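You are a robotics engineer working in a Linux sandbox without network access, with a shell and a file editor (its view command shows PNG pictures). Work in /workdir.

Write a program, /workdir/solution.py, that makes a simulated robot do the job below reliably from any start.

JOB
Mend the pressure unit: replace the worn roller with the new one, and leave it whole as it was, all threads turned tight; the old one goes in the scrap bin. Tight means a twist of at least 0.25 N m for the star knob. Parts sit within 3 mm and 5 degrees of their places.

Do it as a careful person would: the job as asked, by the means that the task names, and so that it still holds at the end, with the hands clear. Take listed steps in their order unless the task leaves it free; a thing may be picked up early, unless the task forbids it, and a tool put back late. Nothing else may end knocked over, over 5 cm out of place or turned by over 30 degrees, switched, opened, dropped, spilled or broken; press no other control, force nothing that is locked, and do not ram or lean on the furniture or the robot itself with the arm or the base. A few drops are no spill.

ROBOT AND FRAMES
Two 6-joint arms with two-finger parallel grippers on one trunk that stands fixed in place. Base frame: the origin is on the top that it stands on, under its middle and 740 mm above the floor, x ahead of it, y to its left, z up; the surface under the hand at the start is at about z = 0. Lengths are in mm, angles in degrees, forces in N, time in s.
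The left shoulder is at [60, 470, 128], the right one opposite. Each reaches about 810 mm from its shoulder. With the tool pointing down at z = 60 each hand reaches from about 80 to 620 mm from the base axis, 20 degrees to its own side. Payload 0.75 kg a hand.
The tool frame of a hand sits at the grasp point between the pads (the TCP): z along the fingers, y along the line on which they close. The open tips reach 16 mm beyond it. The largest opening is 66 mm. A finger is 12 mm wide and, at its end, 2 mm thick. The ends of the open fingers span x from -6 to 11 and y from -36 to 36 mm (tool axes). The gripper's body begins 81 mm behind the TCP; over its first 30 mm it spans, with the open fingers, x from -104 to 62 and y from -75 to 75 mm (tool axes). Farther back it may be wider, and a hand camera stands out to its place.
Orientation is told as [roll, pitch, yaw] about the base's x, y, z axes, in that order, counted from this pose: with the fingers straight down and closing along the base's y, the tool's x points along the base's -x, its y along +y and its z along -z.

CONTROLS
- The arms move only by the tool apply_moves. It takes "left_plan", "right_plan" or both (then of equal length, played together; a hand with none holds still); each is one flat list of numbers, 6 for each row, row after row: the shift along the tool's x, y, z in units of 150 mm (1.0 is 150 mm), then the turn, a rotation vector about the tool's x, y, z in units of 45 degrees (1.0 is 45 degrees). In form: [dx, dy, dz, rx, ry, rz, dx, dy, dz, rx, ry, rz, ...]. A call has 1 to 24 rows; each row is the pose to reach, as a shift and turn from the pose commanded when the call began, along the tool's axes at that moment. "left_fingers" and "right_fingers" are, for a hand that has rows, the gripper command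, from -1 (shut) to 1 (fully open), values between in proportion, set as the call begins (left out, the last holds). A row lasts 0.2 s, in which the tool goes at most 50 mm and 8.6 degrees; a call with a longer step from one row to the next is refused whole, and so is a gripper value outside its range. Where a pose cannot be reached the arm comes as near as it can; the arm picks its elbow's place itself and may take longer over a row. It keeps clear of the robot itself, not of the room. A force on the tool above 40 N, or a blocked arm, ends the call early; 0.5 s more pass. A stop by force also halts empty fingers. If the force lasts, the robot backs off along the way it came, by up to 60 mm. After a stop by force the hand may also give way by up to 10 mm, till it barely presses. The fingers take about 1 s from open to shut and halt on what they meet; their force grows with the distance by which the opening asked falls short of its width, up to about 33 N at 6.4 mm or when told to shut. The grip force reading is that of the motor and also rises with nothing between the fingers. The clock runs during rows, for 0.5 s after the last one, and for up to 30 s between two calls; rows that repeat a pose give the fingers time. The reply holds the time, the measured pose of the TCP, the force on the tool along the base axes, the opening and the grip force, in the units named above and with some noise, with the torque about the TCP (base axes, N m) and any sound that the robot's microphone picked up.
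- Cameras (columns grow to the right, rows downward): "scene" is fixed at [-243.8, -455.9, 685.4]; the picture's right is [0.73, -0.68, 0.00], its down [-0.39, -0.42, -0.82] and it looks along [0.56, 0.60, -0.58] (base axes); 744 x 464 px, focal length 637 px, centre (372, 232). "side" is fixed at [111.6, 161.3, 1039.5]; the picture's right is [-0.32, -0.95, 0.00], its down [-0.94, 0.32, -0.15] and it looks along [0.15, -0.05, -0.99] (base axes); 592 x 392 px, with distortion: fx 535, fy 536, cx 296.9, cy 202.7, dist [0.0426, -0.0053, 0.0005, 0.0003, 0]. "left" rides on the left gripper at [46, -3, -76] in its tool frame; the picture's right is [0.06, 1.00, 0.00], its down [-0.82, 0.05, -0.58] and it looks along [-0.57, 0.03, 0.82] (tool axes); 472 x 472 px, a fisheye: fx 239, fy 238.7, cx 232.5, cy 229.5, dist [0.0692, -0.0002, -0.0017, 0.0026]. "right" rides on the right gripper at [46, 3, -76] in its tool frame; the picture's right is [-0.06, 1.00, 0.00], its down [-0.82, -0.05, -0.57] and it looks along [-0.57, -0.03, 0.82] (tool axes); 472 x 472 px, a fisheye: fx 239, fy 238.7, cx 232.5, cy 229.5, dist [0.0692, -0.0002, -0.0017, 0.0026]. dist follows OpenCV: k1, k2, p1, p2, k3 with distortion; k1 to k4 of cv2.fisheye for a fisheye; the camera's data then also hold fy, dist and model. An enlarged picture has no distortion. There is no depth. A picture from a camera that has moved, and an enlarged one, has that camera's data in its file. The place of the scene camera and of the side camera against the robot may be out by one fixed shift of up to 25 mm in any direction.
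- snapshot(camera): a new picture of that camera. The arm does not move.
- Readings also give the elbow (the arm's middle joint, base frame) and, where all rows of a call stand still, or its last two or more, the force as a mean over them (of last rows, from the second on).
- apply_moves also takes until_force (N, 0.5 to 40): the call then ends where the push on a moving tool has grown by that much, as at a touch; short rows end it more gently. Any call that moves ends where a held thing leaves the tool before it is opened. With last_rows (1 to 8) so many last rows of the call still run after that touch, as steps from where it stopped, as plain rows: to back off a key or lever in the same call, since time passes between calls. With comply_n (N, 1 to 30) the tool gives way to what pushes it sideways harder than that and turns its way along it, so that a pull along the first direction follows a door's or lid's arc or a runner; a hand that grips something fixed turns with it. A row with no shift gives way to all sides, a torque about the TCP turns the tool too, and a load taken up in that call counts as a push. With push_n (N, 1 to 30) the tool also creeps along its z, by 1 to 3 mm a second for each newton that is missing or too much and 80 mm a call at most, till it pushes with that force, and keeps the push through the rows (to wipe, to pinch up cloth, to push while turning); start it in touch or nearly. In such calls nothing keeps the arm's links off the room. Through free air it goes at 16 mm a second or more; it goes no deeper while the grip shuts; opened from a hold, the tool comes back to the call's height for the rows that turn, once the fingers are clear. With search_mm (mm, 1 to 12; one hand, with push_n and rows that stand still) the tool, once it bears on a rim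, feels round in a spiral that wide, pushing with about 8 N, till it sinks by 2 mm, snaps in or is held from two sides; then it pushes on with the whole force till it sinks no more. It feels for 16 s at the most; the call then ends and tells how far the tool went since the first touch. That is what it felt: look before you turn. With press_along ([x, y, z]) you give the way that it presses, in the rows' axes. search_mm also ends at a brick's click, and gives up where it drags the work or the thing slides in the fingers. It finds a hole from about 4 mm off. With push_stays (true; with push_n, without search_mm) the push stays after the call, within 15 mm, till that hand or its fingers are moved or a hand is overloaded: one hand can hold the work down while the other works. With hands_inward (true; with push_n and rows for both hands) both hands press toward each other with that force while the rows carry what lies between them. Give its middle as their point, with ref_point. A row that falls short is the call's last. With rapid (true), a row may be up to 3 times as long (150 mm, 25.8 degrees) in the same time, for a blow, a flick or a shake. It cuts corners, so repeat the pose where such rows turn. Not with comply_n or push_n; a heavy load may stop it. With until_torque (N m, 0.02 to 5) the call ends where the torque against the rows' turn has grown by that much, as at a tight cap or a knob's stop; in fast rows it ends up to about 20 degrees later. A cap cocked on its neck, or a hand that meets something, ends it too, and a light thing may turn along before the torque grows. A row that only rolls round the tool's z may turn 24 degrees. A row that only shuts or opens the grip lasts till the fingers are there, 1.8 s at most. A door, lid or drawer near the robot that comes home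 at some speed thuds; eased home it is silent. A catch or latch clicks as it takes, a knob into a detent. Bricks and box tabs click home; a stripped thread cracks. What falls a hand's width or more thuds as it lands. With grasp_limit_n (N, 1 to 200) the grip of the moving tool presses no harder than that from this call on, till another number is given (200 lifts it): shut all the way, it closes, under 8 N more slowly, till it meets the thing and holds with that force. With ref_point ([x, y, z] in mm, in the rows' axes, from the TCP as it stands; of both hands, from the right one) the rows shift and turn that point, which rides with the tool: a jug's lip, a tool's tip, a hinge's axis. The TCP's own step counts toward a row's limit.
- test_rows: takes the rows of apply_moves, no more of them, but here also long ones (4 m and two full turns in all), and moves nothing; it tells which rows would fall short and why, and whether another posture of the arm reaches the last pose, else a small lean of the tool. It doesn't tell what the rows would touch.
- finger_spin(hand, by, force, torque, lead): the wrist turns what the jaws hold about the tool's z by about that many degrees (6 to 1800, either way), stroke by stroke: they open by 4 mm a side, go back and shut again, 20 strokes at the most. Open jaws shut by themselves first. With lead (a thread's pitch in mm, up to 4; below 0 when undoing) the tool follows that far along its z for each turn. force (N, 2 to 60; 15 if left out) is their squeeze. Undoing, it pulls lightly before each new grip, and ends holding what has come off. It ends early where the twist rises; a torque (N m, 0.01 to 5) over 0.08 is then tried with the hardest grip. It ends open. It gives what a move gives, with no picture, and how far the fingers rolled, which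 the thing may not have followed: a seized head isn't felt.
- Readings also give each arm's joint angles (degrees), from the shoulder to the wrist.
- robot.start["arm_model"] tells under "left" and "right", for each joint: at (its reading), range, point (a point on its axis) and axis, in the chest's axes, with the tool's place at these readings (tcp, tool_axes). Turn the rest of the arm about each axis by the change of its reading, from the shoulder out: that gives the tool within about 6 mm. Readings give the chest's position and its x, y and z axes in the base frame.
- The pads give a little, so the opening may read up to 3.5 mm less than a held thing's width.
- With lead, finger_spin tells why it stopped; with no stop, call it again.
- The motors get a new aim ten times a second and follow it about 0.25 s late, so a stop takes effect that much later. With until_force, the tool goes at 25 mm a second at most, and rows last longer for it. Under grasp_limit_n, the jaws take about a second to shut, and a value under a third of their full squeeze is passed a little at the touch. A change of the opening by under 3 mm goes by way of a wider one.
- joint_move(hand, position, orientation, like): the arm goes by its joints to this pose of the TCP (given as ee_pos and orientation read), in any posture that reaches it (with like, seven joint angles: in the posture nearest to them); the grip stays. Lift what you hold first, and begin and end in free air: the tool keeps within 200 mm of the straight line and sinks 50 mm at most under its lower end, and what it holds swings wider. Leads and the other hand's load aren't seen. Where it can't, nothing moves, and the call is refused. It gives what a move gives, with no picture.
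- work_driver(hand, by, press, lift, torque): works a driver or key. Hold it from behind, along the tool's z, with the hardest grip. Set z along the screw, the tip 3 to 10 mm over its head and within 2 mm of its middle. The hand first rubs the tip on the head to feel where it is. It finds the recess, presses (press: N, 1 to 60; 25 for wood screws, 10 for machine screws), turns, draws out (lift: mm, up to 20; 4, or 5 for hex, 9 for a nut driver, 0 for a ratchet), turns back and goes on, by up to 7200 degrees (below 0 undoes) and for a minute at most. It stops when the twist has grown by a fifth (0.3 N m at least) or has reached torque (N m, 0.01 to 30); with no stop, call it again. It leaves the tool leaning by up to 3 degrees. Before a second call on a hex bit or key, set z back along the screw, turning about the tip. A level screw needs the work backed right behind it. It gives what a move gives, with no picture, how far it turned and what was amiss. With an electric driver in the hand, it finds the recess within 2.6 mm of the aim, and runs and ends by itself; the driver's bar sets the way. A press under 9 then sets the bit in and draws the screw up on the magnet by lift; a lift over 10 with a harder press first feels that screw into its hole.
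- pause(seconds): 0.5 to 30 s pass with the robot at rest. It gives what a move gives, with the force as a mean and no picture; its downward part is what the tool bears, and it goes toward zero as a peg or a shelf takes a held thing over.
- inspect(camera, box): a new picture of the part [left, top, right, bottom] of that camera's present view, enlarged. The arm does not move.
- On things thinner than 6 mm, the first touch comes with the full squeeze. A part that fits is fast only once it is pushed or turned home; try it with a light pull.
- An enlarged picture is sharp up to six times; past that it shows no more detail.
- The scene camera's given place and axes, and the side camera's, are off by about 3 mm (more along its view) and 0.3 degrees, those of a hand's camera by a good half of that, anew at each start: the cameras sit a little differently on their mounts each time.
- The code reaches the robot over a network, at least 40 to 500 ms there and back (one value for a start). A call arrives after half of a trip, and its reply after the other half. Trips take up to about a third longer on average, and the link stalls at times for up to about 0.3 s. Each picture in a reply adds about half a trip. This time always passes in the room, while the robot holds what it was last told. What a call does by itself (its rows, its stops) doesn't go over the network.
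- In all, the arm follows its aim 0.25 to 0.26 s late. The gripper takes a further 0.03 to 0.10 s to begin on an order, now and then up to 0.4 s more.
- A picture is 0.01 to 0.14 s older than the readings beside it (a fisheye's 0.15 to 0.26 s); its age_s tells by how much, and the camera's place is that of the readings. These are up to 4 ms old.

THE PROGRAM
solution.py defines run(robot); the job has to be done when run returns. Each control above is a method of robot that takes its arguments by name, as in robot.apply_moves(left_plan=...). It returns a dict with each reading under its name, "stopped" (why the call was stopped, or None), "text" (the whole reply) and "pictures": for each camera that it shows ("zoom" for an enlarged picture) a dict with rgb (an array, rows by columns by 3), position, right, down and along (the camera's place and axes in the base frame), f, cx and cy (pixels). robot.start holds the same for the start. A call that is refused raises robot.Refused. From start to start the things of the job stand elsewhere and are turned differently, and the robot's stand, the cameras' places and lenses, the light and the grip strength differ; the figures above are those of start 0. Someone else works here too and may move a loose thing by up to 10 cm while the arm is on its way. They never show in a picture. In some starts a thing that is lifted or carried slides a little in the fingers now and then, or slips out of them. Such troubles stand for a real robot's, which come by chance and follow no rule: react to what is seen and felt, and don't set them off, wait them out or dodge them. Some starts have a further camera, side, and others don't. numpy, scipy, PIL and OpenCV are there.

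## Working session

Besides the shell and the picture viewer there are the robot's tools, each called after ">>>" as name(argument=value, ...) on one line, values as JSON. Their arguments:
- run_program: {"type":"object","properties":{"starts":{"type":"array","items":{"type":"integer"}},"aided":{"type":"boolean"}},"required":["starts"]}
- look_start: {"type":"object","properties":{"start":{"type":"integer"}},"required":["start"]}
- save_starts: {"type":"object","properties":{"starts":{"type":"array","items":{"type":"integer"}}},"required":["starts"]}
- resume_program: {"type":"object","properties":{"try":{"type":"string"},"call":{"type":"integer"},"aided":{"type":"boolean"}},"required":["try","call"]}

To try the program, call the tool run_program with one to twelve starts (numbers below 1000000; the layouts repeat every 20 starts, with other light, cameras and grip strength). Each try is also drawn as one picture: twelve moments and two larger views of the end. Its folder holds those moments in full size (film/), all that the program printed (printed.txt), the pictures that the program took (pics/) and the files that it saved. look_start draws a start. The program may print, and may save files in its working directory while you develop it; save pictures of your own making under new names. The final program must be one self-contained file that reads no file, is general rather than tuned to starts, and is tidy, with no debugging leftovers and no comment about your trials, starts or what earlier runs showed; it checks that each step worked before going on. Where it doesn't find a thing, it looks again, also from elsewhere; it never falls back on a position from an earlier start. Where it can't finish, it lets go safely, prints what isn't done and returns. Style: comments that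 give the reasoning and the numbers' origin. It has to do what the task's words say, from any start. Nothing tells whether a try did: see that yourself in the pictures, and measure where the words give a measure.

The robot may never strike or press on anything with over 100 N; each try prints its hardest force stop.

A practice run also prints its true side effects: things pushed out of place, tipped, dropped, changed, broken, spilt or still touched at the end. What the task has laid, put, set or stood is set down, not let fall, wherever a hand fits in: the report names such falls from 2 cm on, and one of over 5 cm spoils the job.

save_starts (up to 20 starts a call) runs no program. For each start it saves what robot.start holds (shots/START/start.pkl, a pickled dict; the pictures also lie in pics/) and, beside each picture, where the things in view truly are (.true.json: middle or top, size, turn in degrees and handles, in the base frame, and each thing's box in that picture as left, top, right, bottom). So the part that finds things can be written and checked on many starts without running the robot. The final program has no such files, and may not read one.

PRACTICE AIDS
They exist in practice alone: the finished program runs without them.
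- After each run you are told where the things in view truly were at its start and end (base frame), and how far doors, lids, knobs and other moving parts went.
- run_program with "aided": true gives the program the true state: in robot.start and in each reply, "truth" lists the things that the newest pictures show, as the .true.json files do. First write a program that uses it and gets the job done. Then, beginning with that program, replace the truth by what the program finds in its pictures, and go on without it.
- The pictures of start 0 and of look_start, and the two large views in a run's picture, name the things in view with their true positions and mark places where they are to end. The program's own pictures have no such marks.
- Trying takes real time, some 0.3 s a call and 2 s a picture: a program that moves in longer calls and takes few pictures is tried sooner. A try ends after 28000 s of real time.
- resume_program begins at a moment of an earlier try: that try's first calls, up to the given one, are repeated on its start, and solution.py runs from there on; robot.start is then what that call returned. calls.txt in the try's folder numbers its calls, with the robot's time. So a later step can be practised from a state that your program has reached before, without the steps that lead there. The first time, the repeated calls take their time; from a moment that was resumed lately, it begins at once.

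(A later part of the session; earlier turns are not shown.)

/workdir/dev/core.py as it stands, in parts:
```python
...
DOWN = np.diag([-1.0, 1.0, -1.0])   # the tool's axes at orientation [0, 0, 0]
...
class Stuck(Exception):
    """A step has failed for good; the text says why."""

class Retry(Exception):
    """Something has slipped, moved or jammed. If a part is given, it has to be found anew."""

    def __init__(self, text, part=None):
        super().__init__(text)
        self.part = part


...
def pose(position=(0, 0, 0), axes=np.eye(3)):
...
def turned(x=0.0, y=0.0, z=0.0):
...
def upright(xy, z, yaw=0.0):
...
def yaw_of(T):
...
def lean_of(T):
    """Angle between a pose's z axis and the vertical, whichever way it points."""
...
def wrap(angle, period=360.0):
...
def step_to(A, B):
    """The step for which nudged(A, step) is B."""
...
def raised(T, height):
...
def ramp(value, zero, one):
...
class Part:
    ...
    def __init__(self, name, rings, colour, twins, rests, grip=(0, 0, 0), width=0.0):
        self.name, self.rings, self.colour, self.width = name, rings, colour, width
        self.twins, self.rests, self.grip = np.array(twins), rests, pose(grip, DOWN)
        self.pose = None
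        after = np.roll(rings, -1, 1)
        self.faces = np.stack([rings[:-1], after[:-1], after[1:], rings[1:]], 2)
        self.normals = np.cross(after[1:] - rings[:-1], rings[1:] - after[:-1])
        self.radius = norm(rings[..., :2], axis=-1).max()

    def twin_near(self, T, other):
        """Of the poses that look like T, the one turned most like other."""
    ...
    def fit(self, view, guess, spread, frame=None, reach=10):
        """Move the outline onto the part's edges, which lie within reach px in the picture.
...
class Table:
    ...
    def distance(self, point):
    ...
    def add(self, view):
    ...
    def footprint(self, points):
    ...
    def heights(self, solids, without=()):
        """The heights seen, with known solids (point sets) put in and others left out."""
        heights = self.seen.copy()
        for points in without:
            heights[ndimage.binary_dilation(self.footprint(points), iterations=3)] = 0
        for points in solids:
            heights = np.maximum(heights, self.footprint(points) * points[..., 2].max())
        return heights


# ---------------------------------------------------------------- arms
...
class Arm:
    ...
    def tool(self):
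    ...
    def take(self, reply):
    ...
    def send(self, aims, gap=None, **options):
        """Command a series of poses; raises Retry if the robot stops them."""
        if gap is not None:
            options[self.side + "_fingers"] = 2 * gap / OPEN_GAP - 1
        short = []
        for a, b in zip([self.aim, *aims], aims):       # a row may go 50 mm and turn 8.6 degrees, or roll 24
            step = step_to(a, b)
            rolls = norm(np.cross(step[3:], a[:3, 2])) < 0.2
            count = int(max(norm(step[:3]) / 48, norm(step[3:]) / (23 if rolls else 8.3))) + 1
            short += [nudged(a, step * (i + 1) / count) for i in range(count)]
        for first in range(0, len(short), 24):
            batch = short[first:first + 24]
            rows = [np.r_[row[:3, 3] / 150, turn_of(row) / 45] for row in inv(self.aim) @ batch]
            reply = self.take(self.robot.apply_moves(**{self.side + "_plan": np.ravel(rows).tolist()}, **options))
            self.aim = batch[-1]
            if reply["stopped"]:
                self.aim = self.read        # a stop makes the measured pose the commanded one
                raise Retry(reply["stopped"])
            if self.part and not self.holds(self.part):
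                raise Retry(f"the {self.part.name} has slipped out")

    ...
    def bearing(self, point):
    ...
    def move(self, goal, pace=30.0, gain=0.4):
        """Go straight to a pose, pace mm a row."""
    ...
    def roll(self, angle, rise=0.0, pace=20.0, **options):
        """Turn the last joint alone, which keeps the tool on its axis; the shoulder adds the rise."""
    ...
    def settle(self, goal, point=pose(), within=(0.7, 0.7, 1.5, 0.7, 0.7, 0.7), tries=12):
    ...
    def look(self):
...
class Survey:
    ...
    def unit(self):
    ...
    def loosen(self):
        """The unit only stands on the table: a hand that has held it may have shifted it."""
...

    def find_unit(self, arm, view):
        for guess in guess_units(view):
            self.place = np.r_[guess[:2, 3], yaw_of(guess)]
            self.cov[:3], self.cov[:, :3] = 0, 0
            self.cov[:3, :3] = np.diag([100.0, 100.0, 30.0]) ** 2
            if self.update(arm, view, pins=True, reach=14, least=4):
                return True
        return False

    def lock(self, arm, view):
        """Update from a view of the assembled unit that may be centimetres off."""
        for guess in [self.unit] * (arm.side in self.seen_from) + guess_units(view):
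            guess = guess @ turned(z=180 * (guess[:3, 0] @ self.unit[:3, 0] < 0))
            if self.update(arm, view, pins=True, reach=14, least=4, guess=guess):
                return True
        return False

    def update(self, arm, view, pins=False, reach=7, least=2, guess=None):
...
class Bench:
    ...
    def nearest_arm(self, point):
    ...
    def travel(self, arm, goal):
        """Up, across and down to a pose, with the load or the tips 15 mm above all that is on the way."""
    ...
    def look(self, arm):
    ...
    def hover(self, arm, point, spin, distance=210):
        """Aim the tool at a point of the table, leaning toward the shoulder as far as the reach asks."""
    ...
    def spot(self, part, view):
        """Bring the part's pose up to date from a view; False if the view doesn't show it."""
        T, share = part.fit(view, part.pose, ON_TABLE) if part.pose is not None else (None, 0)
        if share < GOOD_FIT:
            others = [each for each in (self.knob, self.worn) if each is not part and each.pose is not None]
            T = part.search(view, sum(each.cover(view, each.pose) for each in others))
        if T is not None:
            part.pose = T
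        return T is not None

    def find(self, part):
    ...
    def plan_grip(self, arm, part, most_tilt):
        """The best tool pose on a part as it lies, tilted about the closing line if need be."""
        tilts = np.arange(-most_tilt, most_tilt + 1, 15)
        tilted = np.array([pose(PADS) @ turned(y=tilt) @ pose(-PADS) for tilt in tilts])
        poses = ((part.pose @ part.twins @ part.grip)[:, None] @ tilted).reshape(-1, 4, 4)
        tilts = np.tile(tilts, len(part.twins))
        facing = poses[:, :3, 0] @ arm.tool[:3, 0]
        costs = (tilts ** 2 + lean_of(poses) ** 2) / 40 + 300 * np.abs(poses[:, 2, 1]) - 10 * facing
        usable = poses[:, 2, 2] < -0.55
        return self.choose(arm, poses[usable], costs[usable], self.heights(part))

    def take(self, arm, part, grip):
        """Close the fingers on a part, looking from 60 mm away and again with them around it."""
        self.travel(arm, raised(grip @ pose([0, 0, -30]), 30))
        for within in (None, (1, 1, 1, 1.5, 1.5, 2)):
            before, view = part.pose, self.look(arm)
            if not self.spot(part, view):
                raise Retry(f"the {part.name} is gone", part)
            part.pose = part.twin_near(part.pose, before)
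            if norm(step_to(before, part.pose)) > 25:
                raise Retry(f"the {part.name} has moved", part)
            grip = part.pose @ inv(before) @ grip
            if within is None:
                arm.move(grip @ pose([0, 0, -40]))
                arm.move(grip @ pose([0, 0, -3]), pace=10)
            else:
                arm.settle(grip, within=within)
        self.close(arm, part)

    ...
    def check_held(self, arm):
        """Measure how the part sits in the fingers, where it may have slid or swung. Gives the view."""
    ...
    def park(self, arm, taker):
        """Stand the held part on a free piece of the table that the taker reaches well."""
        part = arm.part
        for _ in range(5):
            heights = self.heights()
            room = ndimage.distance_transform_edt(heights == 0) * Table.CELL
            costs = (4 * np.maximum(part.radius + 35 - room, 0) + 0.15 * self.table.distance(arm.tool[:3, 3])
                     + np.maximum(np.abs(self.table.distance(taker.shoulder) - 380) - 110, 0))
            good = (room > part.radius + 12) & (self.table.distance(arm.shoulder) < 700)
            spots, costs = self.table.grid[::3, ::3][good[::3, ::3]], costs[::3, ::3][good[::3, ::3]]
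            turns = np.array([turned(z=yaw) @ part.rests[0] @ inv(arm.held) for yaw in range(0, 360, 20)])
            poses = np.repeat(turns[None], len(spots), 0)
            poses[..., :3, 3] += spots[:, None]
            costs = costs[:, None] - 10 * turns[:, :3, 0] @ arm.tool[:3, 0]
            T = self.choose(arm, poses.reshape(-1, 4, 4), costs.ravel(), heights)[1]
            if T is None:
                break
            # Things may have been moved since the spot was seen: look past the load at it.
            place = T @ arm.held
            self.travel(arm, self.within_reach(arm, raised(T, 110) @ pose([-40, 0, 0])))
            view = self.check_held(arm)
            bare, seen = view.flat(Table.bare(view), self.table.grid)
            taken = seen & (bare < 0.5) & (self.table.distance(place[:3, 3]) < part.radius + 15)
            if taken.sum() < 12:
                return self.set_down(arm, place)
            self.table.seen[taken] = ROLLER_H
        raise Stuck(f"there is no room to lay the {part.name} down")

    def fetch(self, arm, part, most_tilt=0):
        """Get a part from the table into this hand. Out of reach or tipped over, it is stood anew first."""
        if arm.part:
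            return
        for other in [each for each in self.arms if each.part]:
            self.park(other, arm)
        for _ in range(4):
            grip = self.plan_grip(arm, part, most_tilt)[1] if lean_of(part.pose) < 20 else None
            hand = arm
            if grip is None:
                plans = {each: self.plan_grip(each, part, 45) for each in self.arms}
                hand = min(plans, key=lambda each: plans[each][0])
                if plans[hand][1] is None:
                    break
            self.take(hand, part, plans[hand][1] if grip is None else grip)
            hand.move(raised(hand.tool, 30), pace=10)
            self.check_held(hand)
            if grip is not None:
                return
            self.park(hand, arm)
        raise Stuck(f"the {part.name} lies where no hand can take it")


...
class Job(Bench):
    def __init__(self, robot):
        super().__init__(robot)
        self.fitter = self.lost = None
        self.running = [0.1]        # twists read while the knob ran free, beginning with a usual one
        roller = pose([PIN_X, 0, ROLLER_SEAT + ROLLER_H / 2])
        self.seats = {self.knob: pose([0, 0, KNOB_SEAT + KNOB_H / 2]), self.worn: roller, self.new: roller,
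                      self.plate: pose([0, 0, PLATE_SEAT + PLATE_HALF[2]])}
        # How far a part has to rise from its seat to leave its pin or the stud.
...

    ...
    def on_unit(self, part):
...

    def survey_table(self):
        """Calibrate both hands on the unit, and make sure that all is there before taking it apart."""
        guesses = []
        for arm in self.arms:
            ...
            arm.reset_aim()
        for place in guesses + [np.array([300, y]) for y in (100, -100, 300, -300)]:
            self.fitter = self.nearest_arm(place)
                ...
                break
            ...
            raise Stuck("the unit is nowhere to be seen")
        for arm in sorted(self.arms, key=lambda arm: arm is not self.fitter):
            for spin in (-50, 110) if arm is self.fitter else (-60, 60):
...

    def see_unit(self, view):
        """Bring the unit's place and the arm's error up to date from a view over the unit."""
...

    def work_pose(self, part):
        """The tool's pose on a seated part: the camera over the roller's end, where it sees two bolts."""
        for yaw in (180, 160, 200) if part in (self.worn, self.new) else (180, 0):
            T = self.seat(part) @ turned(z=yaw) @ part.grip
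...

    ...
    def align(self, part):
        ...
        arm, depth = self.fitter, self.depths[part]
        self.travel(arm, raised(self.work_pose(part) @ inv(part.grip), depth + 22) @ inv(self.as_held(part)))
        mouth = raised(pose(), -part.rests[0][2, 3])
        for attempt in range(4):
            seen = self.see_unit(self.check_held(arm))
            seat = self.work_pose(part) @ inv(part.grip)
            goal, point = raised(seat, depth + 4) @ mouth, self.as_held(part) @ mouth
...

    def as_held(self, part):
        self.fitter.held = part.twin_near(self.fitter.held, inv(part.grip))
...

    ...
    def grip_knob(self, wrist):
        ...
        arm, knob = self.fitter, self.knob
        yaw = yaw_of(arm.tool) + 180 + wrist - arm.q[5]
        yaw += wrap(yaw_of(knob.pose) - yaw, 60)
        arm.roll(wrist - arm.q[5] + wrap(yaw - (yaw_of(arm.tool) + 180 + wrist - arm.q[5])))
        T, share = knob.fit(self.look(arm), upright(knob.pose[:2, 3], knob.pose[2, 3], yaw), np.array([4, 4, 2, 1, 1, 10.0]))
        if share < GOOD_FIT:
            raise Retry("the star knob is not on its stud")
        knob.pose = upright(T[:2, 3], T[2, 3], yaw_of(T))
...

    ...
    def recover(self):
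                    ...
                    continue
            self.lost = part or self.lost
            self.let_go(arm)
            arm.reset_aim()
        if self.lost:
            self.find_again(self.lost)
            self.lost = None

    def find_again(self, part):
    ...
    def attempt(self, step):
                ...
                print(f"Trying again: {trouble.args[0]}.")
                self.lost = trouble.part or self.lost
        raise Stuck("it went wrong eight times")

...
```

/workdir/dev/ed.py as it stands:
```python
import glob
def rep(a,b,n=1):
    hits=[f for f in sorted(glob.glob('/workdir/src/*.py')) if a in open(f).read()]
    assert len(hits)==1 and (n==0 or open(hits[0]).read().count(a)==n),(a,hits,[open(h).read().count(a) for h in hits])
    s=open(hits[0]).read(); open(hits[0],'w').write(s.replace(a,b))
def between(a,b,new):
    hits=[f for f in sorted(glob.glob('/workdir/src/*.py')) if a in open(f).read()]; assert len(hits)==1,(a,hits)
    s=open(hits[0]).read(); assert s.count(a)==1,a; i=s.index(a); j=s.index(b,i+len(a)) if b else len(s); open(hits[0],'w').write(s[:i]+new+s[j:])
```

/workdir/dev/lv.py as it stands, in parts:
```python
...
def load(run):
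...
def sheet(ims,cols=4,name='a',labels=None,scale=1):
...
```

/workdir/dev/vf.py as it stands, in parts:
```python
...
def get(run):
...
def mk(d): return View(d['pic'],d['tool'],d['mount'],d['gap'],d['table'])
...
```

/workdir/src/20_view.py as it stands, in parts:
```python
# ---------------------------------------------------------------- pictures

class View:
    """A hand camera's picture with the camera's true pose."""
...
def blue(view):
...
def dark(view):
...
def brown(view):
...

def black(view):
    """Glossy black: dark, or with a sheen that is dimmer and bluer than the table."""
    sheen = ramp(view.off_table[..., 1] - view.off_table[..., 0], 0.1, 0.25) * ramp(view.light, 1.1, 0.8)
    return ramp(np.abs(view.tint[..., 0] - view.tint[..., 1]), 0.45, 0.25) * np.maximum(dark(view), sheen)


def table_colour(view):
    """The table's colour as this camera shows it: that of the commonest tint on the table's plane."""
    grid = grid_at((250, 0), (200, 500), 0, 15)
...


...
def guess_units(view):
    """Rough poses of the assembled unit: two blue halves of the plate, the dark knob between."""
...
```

View /workdir/view/a.png

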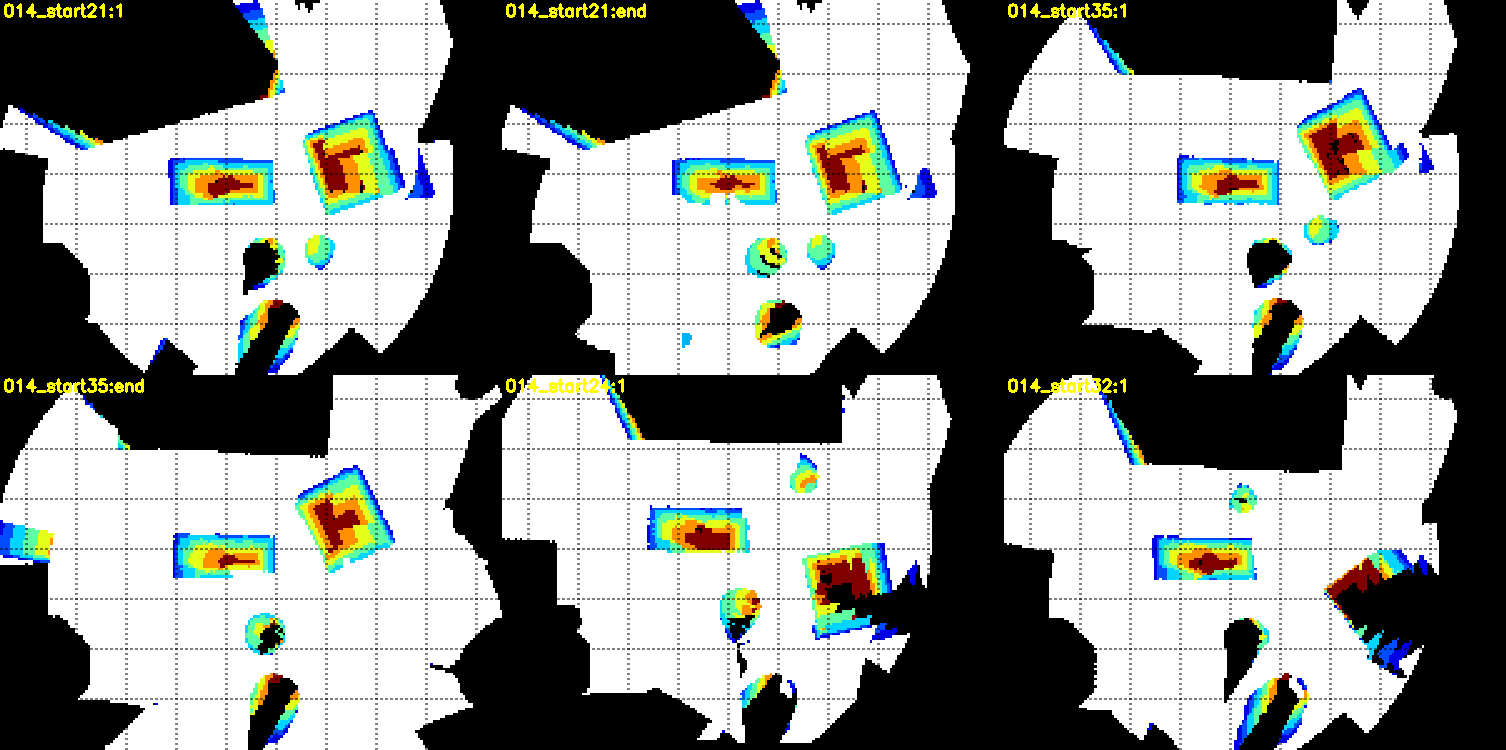

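```bash
cd /workdir/dev && cat > /tmp/p1.py <<'EOF'
from ed import *
rep("rolls = norm(np.cross(step[3:], a[:3, 2])) < 0.2","rolls = norm(np.cross(step[3:], a[:3, 2])) < 0.05 and norm(step[:3]) < 0.15")
between('''def black(view):''','''def table_colour''','''def black(view):
    """Glossy black: dark and at most as warm as the table that it mirrors, or with a dim, bluer sheen."""
    cooler = view.off_table[..., 1] - view.off_table[..., 0]
    sheen = ramp(cooler, 0.1, 0.25) * ramp(view.light, 1.1, 0.8)
    return ramp(cooler, -0.35, 0.1) * (1 - blue(view)) * np.maximum(dark(view), sheen)


''')
rep("np.array(twins), rests, pose(grip, DOWN)","np.array(twins), rests, turned(z=180) @ pose(grip, DOWN)")
rep('''        for points in solids:
            heights = np.maximum''','''        for points in solids:
            near = ndimage.binary_dilation(self.footprint(points), iterations=2)
            heights[near] = np.minimum(heights[near], points[..., 2].max())
        for points in solids:
            heights = np.maximum''')
rep('''        if T is not None:
            part.pose = T
        return T is not None
''','''        if T is not None:
            part.pose = T if part.pose is None else part.twin_near(T, part.pose)
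        return T is not None
''')
rep('''            part.pose = part.twin_near(part.pose, before)
''','')
rep('''        usable = poses[:, 2, 2] < -0.55
''','''        if part is self.plate:      # its ends are alike, but if it can it goes back the way round that it was
            costs += 40 * (poses[:, :3, 0] @ part.pose[:3, 0] < 0)
        usable = poses[:, 2, 2] < -0.55
''')
between('''            costs = (4 * np.maximum(part.radius + 35''','''            spots, costs =''','''            away = self.table.distance(taker.shoulder)
            costs = (3 * np.maximum(part.radius + 35 - room, 0) + 0.15 * self.table.distance(arm.tool[:3, 3])
                     + np.maximum(np.abs(away - 370) - 80, 0))
            # An upright hand reaches 535 mm, a tilted one 670; at x under 130 the trunk is in the arms' way.
            good = (room > part.radius + 12) & (away < (535 if taker is arm else 670)) & (self.table.grid[..., 0] > 130)
''')
between('''        for _ in range(4):
            grip = self.plan_grip(arm, part, most_tilt)[1]''','''            hand.move(raised(hand.tool, 30)''','''        detour = 100        # what a handover counts against a grip of this hand's own, more each time
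        for _ in range(5):
            grip = self.plan_grip(arm, part, most_tilt)[1] if lean_of(part.pose) < 20 else None
            hand = arm
            if grip is None:
                plans = {each: self.plan_grip(each, part, 45) for each in self.arms}
                hand = min(plans, key=lambda each: plans[each][0] + detour * (each is not arm))
                detour *= 1 if hand is arm else 3
                if plans[hand][1] is None:
                    break
            self.take(hand, part, plans[hand][1] if grip is None else grip)
''')
rep("for yaw in (180, 160, 200) if part in (self.worn, self.new) else (180, 0):","for yaw in (0, -20, 20) if part in (self.worn, self.new) else (0, 180):")
between('''        yaw = yaw_of(arm.tool) + 180 + wrist - arm.q[5]
''','''        T, share = knob.fit(self.look(arm), upright''','''        angle = wrist - arm.q[5]
        angle += wrap(yaw_of(knob.pose) - yaw_of(arm.tool) - angle, 60)
        yaw = yaw_of(arm.tool) + angle
        arm.roll(angle)
''')
between('''    def see_unit(self, view):''','''    def work_pose(self, part):''','''    def see_unit(self, view, needed=True):
        """Bring the unit's place and the arm's error up to date from a view over the unit."""
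        arm = self.fitter
        self.survey.loosen()
        pins = arm.part is not self.plate and self.on_unit(self.plate)      # they stand out on the blue plate only
        if not any(self.survey.update(arm, view, pins, reach) for reach in (7, 16)) and needed:
            raise Retry("the unit is not where it was", self.survey)
        if arm.part:
            arm.part.pose = arm.tool @ arm.held

''')
between('''        self.travel(arm, raised(self.work_pose(part) @ inv(part.grip), depth + 22)''','''    def as_held''','''        # The load hides the bolts, unless the hand is 25 mm nearer to them.
        self.travel(arm, raised(self.work_pose(part) @ pose([25, 0, 0]) @ inv(part.grip), depth + 22) @ inv(self.as_held(part)))
        mouth = raised(pose(), -part.rests[0][2, 3])
        for attempt in range(4):
            self.see_unit(self.check_held(arm), needed=not attempt)
            seat = self.work_pose(part) @ inv(part.grip)
            goal, point = raised(seat, depth + 4) @ mouth, self.as_held(part) @ mouth
            if not attempt:
                arm.move(raised(goal, 14) @ inv(point), pace=10)
            elif norm(step_to(arm.tool @ point, goal)[:2]) < 0.8:
                break
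            arm.settle(goal, point, within=(0.6, 0.6, 1.5, 0.8, 0.8, 0.6 if part is self.plate else 3))
        return seat

''')
rep('''            self.see_unit(self.check_held(arm))
            if self.off_seat''','''            self.see_unit(self.check_held(arm), needed=False)
            if self.off_seat''')
between('''        for place in guesses + [np.array([300, y])''','''        for arm in sorted(self.arms''','''        self.find_unit(guesses)
''')
rep('''    def survey_table(self):''','''    def find_unit(self, places, guesses=()):
        """Look for the unit at these places, then elsewhere and from other sides."""
        for spin, place in itertools.product((0, 110), places + [np.array([300, y]) for y in (100, -100, 300, -300)]):
            arm = self.fitter or self.nearest_arm(place)
            self.hover(arm, place, spin - arm.bearing(place))
            view = self.check_held(arm) if arm.part else arm.look()
            if self.survey.find_unit(arm, view, [*guesses] or guess_units(view)):
                self.fitter = arm
                return
        raise Stuck("the unit is nowhere to be seen")

    def survey_table(self):''')
between('''    def find_unit(self, arm, view):''','''    def lock(''','''    def find_unit(self, arm, view, guesses):
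        """Try rough poses of the unit, whose place is taken as unknown. True if one shows four marks."""
        for guess in guesses:
            before = self.place
            self.place = np.r_[guess[:2, 3], yaw_of(guess)]
            self.cov[:3], self.cov[:, :3] = 0, 0
            self.cov[:3, :3] = np.diag([100.0, 100.0, 30.0]) ** 2
            if self.update(arm, view, pins=True, reach=14, least=4):
                return True
            self.place = before
        return False

''')
rep('''        if self.lost:
            self.find_again(self.lost)
            self.lost = None
''','''        while self.lost:
            self.find_unit_again() if self.lost[-1] is self.survey else self.find_again(self.lost[-1])
            self.lost.pop()

    def find_unit_again(self):
        """Try the bolts' pattern up to 10 cm round the unit's last place; what sat on it has gone along."""
        before, riders = self.survey.unit, [part for part in self.seats if self.on_unit(part)]
        shifts = sorted(itertools.product(range(-100, 101, 20), repeat=2), key=norm)
        self.find_unit([before[:3, 3]], [before @ upright(shift, 0) for shift in shifts])
        for part in riders:
            part.pose = self.survey.unit @ inv(before) @ part.pose
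''')
rep("            self.lost = part or self.lost\n","            self.lost += [part] if part else []\n")
rep("                self.lost = trouble.part or self.lost\n","                self.lost += trouble.args[1:]\n")
rep('''        self.fitter = self.lost = None
''','''        self.fitter = None          # the arm that works on the unit
        self.lost = []              # what has to be found anew before the work goes on
''')
between('''class Retry(Exception):''','''

# ------''','''class Retry(Exception):
    """Something has slipped, moved or jammed: the text says what, and may be followed by what is lost."""
''')
rep('''raise Retry("the star knob is not on its stud")''','''raise Retry("the star knob is not on its stud", knob)''')
EOF
python3 - < /tmp/p1.py && cd .. && python3 dev/mk.py
```

```text
(no output)
```

>>> run_program(starts=[21,23,24,26,32,35], aided=true)

```text
start 21: the program ran to its end; ended at 587 s after 374 calls; force stops 0; side effects: none; picture: runs/015_start21/film.png
truly, at the start (base frame, mm): steel roller middle [280.0, 145.0, 51.0], turned -90.0 degrees; new roller middle [147.0, -86.0, 23.0], turned 19.0 degrees; bridge plate middle [280.0, 100.0, 79.0], turned -90.0 degrees; star knob middle [280.0, 100.0, 96.0], turned -90.0 degrees; worn roller middle [280.0, 55.0, 51.0], turned -90.0 degrees; scrap bin top [311.0, -146.0, 4.0], turned -71.0 degrees; scrap bin middle [311.0, -146.0, 25.0], turned -71.0 degrees; leaflet middle [494.0, 206.0, 133.0], turned -74.0 degrees; pressure unit base middle [280.0, 100.0, 46.0], turned -90.0 degrees; label roll middle [130.0, 20.0, 20.0], turned -90.0 degrees; glue slug middle [630.0, -380.0, 25.0], turned -90.0 degrees
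truly, at the end (base frame, mm): steel roller middle [280.0, 145.0, 51.0], turned -90.0 degrees; new roller middle [280.0, 55.0, 51.0], turned 29.0 degrees; bridge plate middle [267.0, 298.0, 5.0], turned -81.0 degrees; star knob middle [161.0, 143.0, 13.0], turned -121.0 degrees; worn roller middle [316.0, -145.0, 27.0], turned -101.0 degrees; scrap bin top [311.0, -146.0, 4.0], turned -71.0 degrees; scrap bin middle [311.0, -146.0, 25.0], turned -71.0 degrees; leaflet middle [494.0, 206.0, 133.0], turned -74.0 degrees; pressure unit base middle [280.0, 100.0, 46.0], turned -90.0 degrees; label roll middle [130.0, 20.0, 20.0], turned -90.0 degrees; glue slug middle [630.0, -380.0, 25.0], turned -90.0 degrees
Trying again: the unit is not where it was.
Trying again: the unit is not where it was.
Trying again: the unit is not where it was.
Trying again: the unit is not where it was.
Trying again: the unit is not where it was.
Trying again: the unit is not where it was.
Trying again: the unit is not where it was.
Trying again: the unit is not where it was.
Stopped, as it went wrong eight times. Not done: fitting the bridge plate, fitting and tightening the star knob.
calls 374 t 587.3 cpu 23

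start 23: the program ran to its end; ended at 648 s after 341 calls; force stops 0; side effects: none; picture: runs/015_start23/film.png
truly, at the start (base frame, mm): steel roller middle [330.0, 195.0, 51.0], turned -90.0 degrees; new roller middle [292.0, -31.0, 23.0], turned 95.0 degrees; bridge plate middle [330.0, 150.0, 79.0], turned -90.0 degrees; star knob middle [330.0, 150.0, 96.0], turned -90.0 degrees; worn roller middle [330.0, 105.0, 51.0], turned -90.0 degrees; scrap bin top [394.0, -154.0, 4.0], turned -91.0 degrees; pressure unit base middle [330.0, 150.0, 46.0], turned -90.0 degrees; label roll middle [180.0, 70.0, 20.0], turned -90.0 degrees; scrap bin middle [394.0, -154.0, 25.0], turned -91.0 degrees; leaflet middle [618.0, 13.0, 133.0], turned -93.0 degrees
truly, at the end (base frame, mm): steel roller middle [330.0, 195.0, 51.0], turned -90.0 degrees; new roller middle [330.0, 105.0, 51.0], turned -131.0 degrees; bridge plate middle [460.0, 315.0, 5.0], turned -99.0 degrees; star knob middle [224.0, 176.0, 13.0], turned -99.0 degrees; worn roller middle [399.0, -155.0, 27.0], turned -71.0 degrees; scrap bin top [394.0, -154.0, 4.0], turned -91.0 degrees; pressure unit base middle [330.0, 150.0, 46.0], turned -90.0 degrees; scrap bin middle [394.0, -154.0, 25.0], turned -91.0 degrees; label roll middle [180.0, 70.0, 20.0], turned -90.0 degrees
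Trying again: the unit is not where it was.
Trying again: the unit is not where it was.
Trying again: the unit is not where it was.
Trying again: the unit is not where it was.
Trying again: the unit is not where it was.
Trying again: the unit is not where it was.
Trying again: the unit is not where it was.
Trying again: the unit is not where it was.
Stopped, as it went wrong eight times. Not done: fitting the bridge plate, fitting and tightening the star knob.
calls 341 t 647.9 cpu 18

start 24: the program ran to its end; ended at 565 s after 365 calls; force stops 0; side effects: none; picture: runs/015_start24/film.png
truly, at the start (base frame, mm): steel roller middle [330.0, 195.0, 51.0], turned -90.0 degrees; new roller middle [436.0, -53.0, 23.0], turned 129.0 degrees; bridge plate middle [330.0, 150.0, 79.0], turned -90.0 degrees; star knob middle [330.0, 150.0, 96.0], turned -90.0 degrees; worn roller middle [330.0, 105.0, 51.0], turned -90.0 degrees; scrap bin top [222.0, -140.0, 4.0], turned -76.0 degrees; scrap bin middle [222.0, -140.0, 25.0], turned -76.0 degrees; pressure unit base middle [330.0, 150.0, 46.0], turned -90.0 degrees; label roll middle [180.0, 70.0, 20.0], turned -90.0 degrees; leaflet middle [603.0, 83.0, 133.0], turned -90.0 degrees
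truly, at the end (base frame, mm): steel roller middle [330.0, 195.0, 51.0], turned -90.0 degrees; new roller middle [330.0, 105.0, 51.0], turned 63.0 degrees; bridge plate middle [327.0, 364.0, 5.0], turned -100.0 degrees; star knob middle [223.0, 188.0, 13.0], turned -100.0 degrees; worn roller middle [225.0, -143.0, 27.0], turned -115.0 degrees; scrap bin top [223.0, -139.0, 4.0], turned -76.0 degrees; pressure unit base middle [330.0, 150.0, 46.0], turned -90.0 degrees; scrap bin middle [223.0, -139.0, 25.0], turned -76.0 degrees; label roll middle [180.0, 70.0, 20.0], turned -90.0 degrees; leaflet middle [603.0, 83.0, 133.0], turned -90.0 degrees; edge band roll middle [630.0, 690.0, 11.0], turned -105.0 degrees
Trying again: the unit is not where it was.
Trying again: the unit is not where it was.
Trying again: the unit is not where it was.
Trying again: the unit is not where it was.
Trying again: the unit is not where it was.
Trying again: the unit is not where it was.
Trying again: the unit is not where it was.
Trying again: the unit is not where it was.
Stopped, as it went wrong eight times. Not done: fitting the bridge plate, fitting and tightening the star knob.
calls 365 t 565.1 cpu 21

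start 26: the program ran to its end; ended at 663 s after 402 calls; force stops 0; side effects: none; picture: runs/015_start26/film.png
truly, at the start (base frame, mm): steel roller middle [280.0, 145.0, 51.0], turned -90.0 degrees; new roller middle [333.0, -56.0, 23.0], turned 66.0 degrees; bridge plate middle [280.0, 100.0, 79.0], turned -90.0 degrees; star knob middle [280.0, 100.0, 96.0], turned -90.0 degrees; worn roller middle [280.0, 55.0, 51.0], turned -90.0 degrees; scrap bin top [164.0, -189.0, 4.0], turned -96.0 degrees; pressure unit base middle [280.0, 100.0, 46.0], turned -90.0 degrees; scrap bin middle [164.0, -189.0, 25.0], turned -96.0 degrees; leaflet middle [584.0, 180.0, 133.0], turned -96.0 degrees; label roll middle [130.0, 20.0, 20.0], turned -90.0 degrees
truly, at the end (base frame, mm): steel roller middle [280.0, 145.0, 51.0], turned -90.0 degrees; new roller middle [280.0, 55.0, 51.0], turned -156.0 degrees; bridge plate middle [312.0, 311.0, 5.0], turned -98.0 degrees; star knob middle [162.0, 114.0, 13.0], turned -119.0 degrees; worn roller middle [164.0, -192.0, 27.0], turned -57.0 degrees; scrap bin top [164.0, -189.0, 4.0], turned -96.0 degrees; scrap bin middle [164.0, -189.0, 25.0], turned -96.0 degrees; pressure unit base middle [280.0, 100.0, 46.0], turned -90.0 degrees; leaflet middle [584.0, 180.0, 133.0], turned -96.0 degrees; label roll middle [130.0, 20.0, 20.0], turned -90.0 degrees; glue slug middle [630.0, -380.0, 25.0], turned -90.0 degrees
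Trying again: the bridge plate has moved.
Trying again: the unit is not where it was.
Trying again: the unit is not where it was.
Trying again: the unit is not where it was.
Trying again: the unit is not where it was.
Trying again: the unit is not where it was.
Trying again: the unit is not where it was.
Trying again: the unit is not where it was.
Stopped, as it went wrong eight times. Not done: fitting the bridge plate, fitting and tightening the star knob.
calls 402 t 663.3 cpu 26

start 32: the program ran to its end; ended at 919 s after 483 calls; force stops 0; side effects: none; picture: runs/015_start32/film.png
truly, at the start (base frame, mm): steel roller middle [280.0, 195.0, 51.0], turned -90.0 degrees; new roller middle [397.0, 79.0, 23.0], turned -179.0 degrees; bridge plate middle [280.0, 150.0, 79.0], turned -90.0 degrees; star knob middle [280.0, 150.0, 96.0], turned -90.0 degrees; worn roller middle [280.0, 105.0, 51.0], turned -90.0 degrees; scrap bin top [204.0, -181.0, 4.0], turned -52.0 degrees; pressure unit base middle [280.0, 150.0, 46.0], turned -90.0 degrees; scrap bin middle [204.0, -181.0, 25.0], turned -52.0 degrees; leaflet middle [554.0, 87.0, 133.0], turned -92.0 degrees; label roll middle [130.0, 70.0, 20.0], turned -90.0 degrees; glue slug middle [630.0, -330.0, 25.0], turned -90.0 degrees
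truly, at the end (base frame, mm): steel roller middle [280.0, 195.0, 51.0], turned -90.0 degrees; new roller middle [397.0, 79.0, 23.0], turned -179.0 degrees; bridge plate middle [361.0, 344.0, 5.0], turned -100.0 degrees; star knob middle [170.0, 183.0, 13.0], turned -119.0 degrees; worn roller middle [135.0, -26.0, 23.0], turned -131.0 degrees; scrap bin top [204.0, -181.0, 4.0], turned -52.0 degrees; scrap bin middle [204.0, -181.0, 25.0], turned -52.0 degrees; pressure unit base middle [280.0, 150.0, 46.0], turned -90.0 degrees; label roll middle [130.0, 70.0, 20.0], turned -90.0 degrees; leaflet middle [554.0, 87.0, 133.0], turned -92.0 degrees; glue slug middle [630.0, -330.0, 25.0], turned -90.0 degrees
Trying again: the worn roller is gone.
Trying again: the worn roller is gone.
Trying again: the worn roller is gone.
Trying again: the worn roller is gone.
Trying again: the worn roller is gone.
Trying again: the worn roller is gone.
Trying again: the worn roller is gone.
Trying again: the worn roller is gone.
Stopped, as it went wrong eight times. Not done: scrapping the worn roller, fitting the new roller, fitting the bridge plate, fitting and tightening the star knob.
calls 483 t 918.7 cpu 42

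start 35: the program ran to its end; ended at 768 s after 495 calls; force stops 0; side effects: none; picture: runs/015_start35/film.png
truly, at the start (base frame, mm): steel roller middle [280.0, 145.0, 51.0], turned -90.0 degrees; new roller middle [190.0, -79.0, 23.0], turned -12.0 degrees; bridge plate middle [280.0, 100.0, 79.0], turned -90.0 degrees; star knob middle [280.0, 100.0, 96.0], turned -90.0 degrees; worn roller middle [280.0, 55.0, 51.0], turned -90.0 degrees; scrap bin top [347.0, -128.0, 4.0], turned -62.0 degrees; scrap bin middle [347.0, -128.0, 25.0], turned -62.0 degrees; pressure unit base middle [280.0, 100.0, 46.0], turned -90.0 degrees; leaflet middle [581.0, 109.0, 133.0], turned -91.0 degrees; label roll middle [130.0, 20.0, 20.0], turned -90.0 degrees
truly, at the end (base frame, mm): steel roller middle [280.0, 145.0, 51.0], turned -90.0 degrees; new roller middle [280.0, 55.0, 51.0], turned 137.0 degrees; bridge plate middle [389.0, 286.0, 5.0], turned -99.0 degrees; star knob middle [164.0, 148.0, 13.0], turned -139.0 degrees; worn roller middle [355.0, -131.0, 27.0], turned -98.0 degrees; scrap bin top [348.0, -128.0, 4.0], turned -62.0 degrees; scrap bin middle [348.0, -128.0, 25.0], turned -62.0 degrees; pressure unit base middle [280.0, 100.0, 46.0], turned -90.0 degrees; label roll middle [130.0, 20.0, 20.0], turned -90.0 degrees; leaflet middle [581.0, 109.0, 133.0], turned -91.0 degrees; glue slug middle [630.0, -380.0, 25.0], turned -90.0 degrees
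Trying again: the worn roller is gone.
Trying again: the worn roller is gone.
Trying again: the worn roller is gone.
Trying again: the worn roller is gone.
Trying again: the worn roller is gone.
Trying again: the worn roller is gone.
Trying again: the worn roller is gone.
Trying again: the new roller has moved.
Trying again: the unit is not where it was.
Trying again: the unit is not where it was.
Trying again: the unit is not where it was.
Trying again: the unit is not where it was.
Trying again: the unit is not where it was.
Trying again: the unit is not where it was.
Trying again: the unit is not where it was.
Trying again: the unit is not where it was.
Stopped, as it went wrong eight times. Not done: fitting the bridge plate, fitting and tightening the star knob.
calls 495 t 768.2 cpu 32
```

```bash
cd /workdir; for r in runs/015*; do echo $r $(grep 'update.*False' $r/log.txt | head -6 | awk '{printf "%s:%s ",$4,$6}'); done; grep -B6 -m1 'is gone' runs/015_start32/log.txt | cut -c1-200 | tr -s ' ';  grep -B6 -m1 'is gone' runs/015_start35/log.txt | cut -c1-200 | tr -s ' '
```

```text
runs/015_start21 57:---- 57:---- 59:---x 59:---x 61:---x 61:---x
runs/015_start23 49:---- 49:---- 51:---- 51:---- 53:---- 53:----
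runs/015_start24 54:---- 54:---- 56:---x 56:---x 58:---- 58:----
runs/015_start26 70:---x 70:---x 72:---x 72:---x 74:---x 74:---x
runs/015_start32
runs/015_start35 4:--x-xx 4:--x-xx 81:---- 81:---- 83:---- 83:----
>>>> take right worn roller [181.7 -28.6 26.8] #177 t328.2
#178 331.4 r {plan: 10} -> [182.2 -27.7 139.5] [-0.2 -0.2 44.9] F[ -3.2 -13.0 -3.4] Tz 0.0 gap 66.0
 TRUTH worn roller [135.0, -26.0, 23.0] -131.0 0
#179 333.2 r {plan: 5} -> [181.4 -27.6 86.2] [-0.2 -0.1 45.2] F[1.5 2.6 4.3] Tz 0.01 gap 66.0
#180 view 29
 . fit v 29 worn roller 0.10 [ 0.8 -3.1 -0.0 -0.0 -0.2 0.1] [180.4 -33.9 20.7] z[-0.3 0.3 57.3] yaw -139.9 in hand [ 5.3 -3.5 65.5] true ([135.0, -26.0, 23.0], -131.0, 0)
!! 180 take Retry('the worn roller is gone', <<run_path>.Part object at 0x7f1c827b3890>)
 . fit v 28 worn roller 0.86 [ -3.0 -0.3 -0.8 -0.2 0.6 -12.7] [386.7 43.8 22.8] z[ 0.6 0.3 57.3] yaw -112.8 in hand [16.3 2.1 64.0] true ([390.0, 45.0, 23.0], -98.0, 0)
#175 273.0 r {plan: 5} -> [387.2 22.4 65.6] [ 0.4 -30.0 86.9] F[0.9 3.0 4.0] Tz 0.14 gap 66.3
#176 275.0 r {plan: 7} -> [387.3 40.9 31.0] [ 0.7 -29.8 87.0] F[ -7.8 -11.4 1.1] Tz 0.16 gap 66.3
#177 view 29
 . fit v 29 worn roller 0.44 [-0.1 -4.3 0.1 0.7 0.1 -2.5] [386.6 39.5 22.8] z[ 0.7 -0.4 57.3] yaw -100.3 in hand [5.3 0.5 6.4] true ([390.0, 45.0, 23.0], -98.0, 0)
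 . fit v 29 worn roller 0.14 [ 4.0 4.8 -1.2 -0.1 0.2 -2.5] [393.2 24.2 21.3] z[ 0.2 0.1 57.3] yaw -2.5 in hand [19.0 -6.8 0.2] true ([390.0, 45.0, 23.0], -98.0, 0)
!! 177 take Retry('the worn roller is gone', <<run_path>.Part object at 0x7fe8d9fc3890>)
```

```bash
cd /workdir && python3 dev/lg.py 015_start32 f 180 215 | cut -c1-120; python3 dev/vf.py 015_start21:59 015_start23:49 015_start32:29,32 015_start35:29,32
```

```text
===== 015_start32
 . fit v 29 worn roller 0.10 [0.8 -3.1 -0.0 -0.0 -0.2 0.1] [180.4 -33.9 20.7] z[-0.3 0.3 57.3] yaw -139.9 in hand [5.3 -
!! 180 take Retry('the worn roller is gone', <<run_path>.Part object at 0x7f1c827b3890>)
 . fit v 30 worn roller 0.14 [2.0 15.1 0.1 -0.0 -0.0 -0.7] [181.5 -15.6 22.6] z[-0.0 0.0 57.3] yaw -140.7 in hand [4.3 2
 . fit v 31 worn roller 0.18 [2.1 17.0 0.3 -0.0 -0.1 0.8] [181.7 -13.8 22.8] z[-0.1 0.0 57.3] yaw -139.2 in hand [-55.2 
 . fit v 32 worn roller 0.00 [0.0 0.0 0.0 0.0 0.0 0] [179.6 -30.8 22.5] z[0.0 0.0 57.3] yaw -140.0 in hand [-95.3 -64.8 
 . fit v 33 worn roller 0.09 [0.4 7.8 0.2 -0.0 0.0 0] [180.0 -23.0 22.7] z[0.0 0.0 57.3] yaw -140.0 in hand [90.0 201.5 
 . fit v 34 worn roller 0.09 [4.5 3.5 -0.2 -0.0 -0.0 0] [184.1 -27.3 22.3] z[-0.0 0.0 57.3] yaw -140.0 in hand [49.8 -23
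 . fit v 35 worn roller 0.00 [0.0 0.0 0.0 0.0 0.0 0] [179.6 -30.8 22.5] z[0.0 0.0 57.3] yaw -140.0 in hand [-175.5 186.7
 . fit v 36 worn roller 0.00 [0.0 0.0 0.0 0.0 0.0 0] [179.6 -30.8 22.5] z[0.0 0.0 57.3] yaw -140.0 in hand [-223.3 -226.
 . fit v 37 worn roller 0.00 [0.0 0.0 0.0 0.0 0.0 0] [179.6 -30.8 22.5] z[0.0 0.0 57.3] yaw -140.0 in hand [70.0 332.3 1
 . fit v 38 worn roller 0.00 [0.0 0.0 0.0 0.0 0.0 0] [179.6 -30.8 22.5] z[0.0 0.0 57.3] yaw -140.0 in hand [42.6 -385.2 
 . fit v 39 worn roller 0.07 [3.6 12.2 -0.0 -0.0 0.0 -0] [183.2 -18.6 22.5] z[0.0 0.0 57.3] yaw -140.1 in hand [25.0 -11
```

View /workdir/view/a.png

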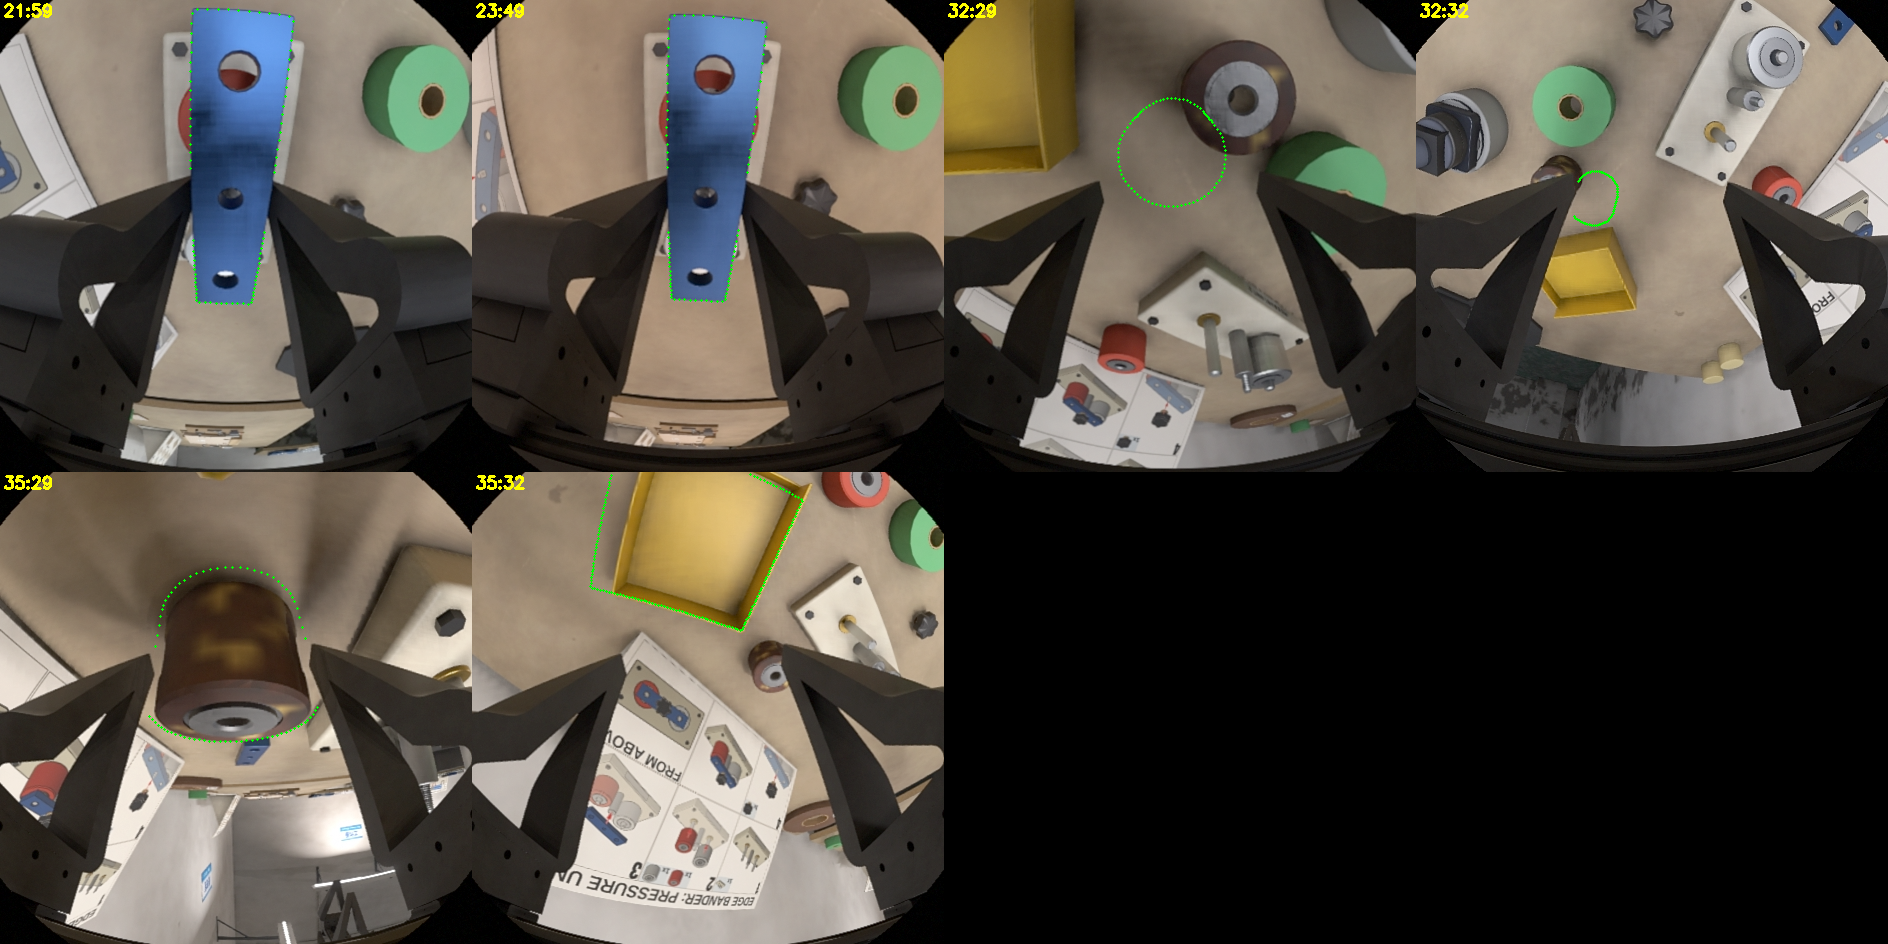

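```bash
cd /workdir && cat > /tmp/t.py <<'EOF'
import sys; sys.path.insert(0,'/workdir/dev')
from vf import *
import json,glob
S={}
for i in range(20):
    for f in glob.glob(f'/workdir/shots/{i}/**/*.true.json',recursive=True):
        J=json.load(open(f)); J=J if isinstance(J,list) else J.get('things',J)
        for t in J:
            if 'size' in t: S.setdefault(t['name'],set()).add(tuple(t['size']))
for k,v in S.items(): print(k,v)
ims=[]
for run,i,c,w in (('015_start32',29,(295,97),80),('015_start35',29,(232,190),110),('015_start35',32,(297,195),45),('013_start18',35,(60,80),70)):
    v=mk(get(run)[i]); sl=np.s_[max(c[1]-w,0):c[1]+w,max(c[0]-w,0):c[0]+w]
    g=lambda a: cv2.resize(a[sl].astype(np.float32) if a.ndim==3 else np.repeat(a[sl][...,None],3,2).astype(np.float32),(260,260))
    ims+=[g(v.rgb),g(255*brown(v)),g(128+300*v.off_table[...,0]),g(128+300*v.off_table[...,1]),g(200*v.light)]
sheet(ims,5)
EOF
python3 /tmp/t.py
```

```text
steel roller {(56.0, 56.0, 45.0)}
new roller {(56.0, 56.0, 45.0)}
bridge plate {(128.0, 30.0, 10.0)}
star knob {(42.0, 36.0, 25.0)}
worn roller {(56.0, 56.0, 45.0)}
scrap bin {(140.0, 160.0, 50.0), (130.0, 150.0)}
pressure unit base {(200.0, 96.0, 92.0)}
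leaflet {(420.0, 193.0, 265.0)}
label roll {(84.0, 84.0, 40.0)}
glue slug {(59.0, 62.0, 50.0)}
```

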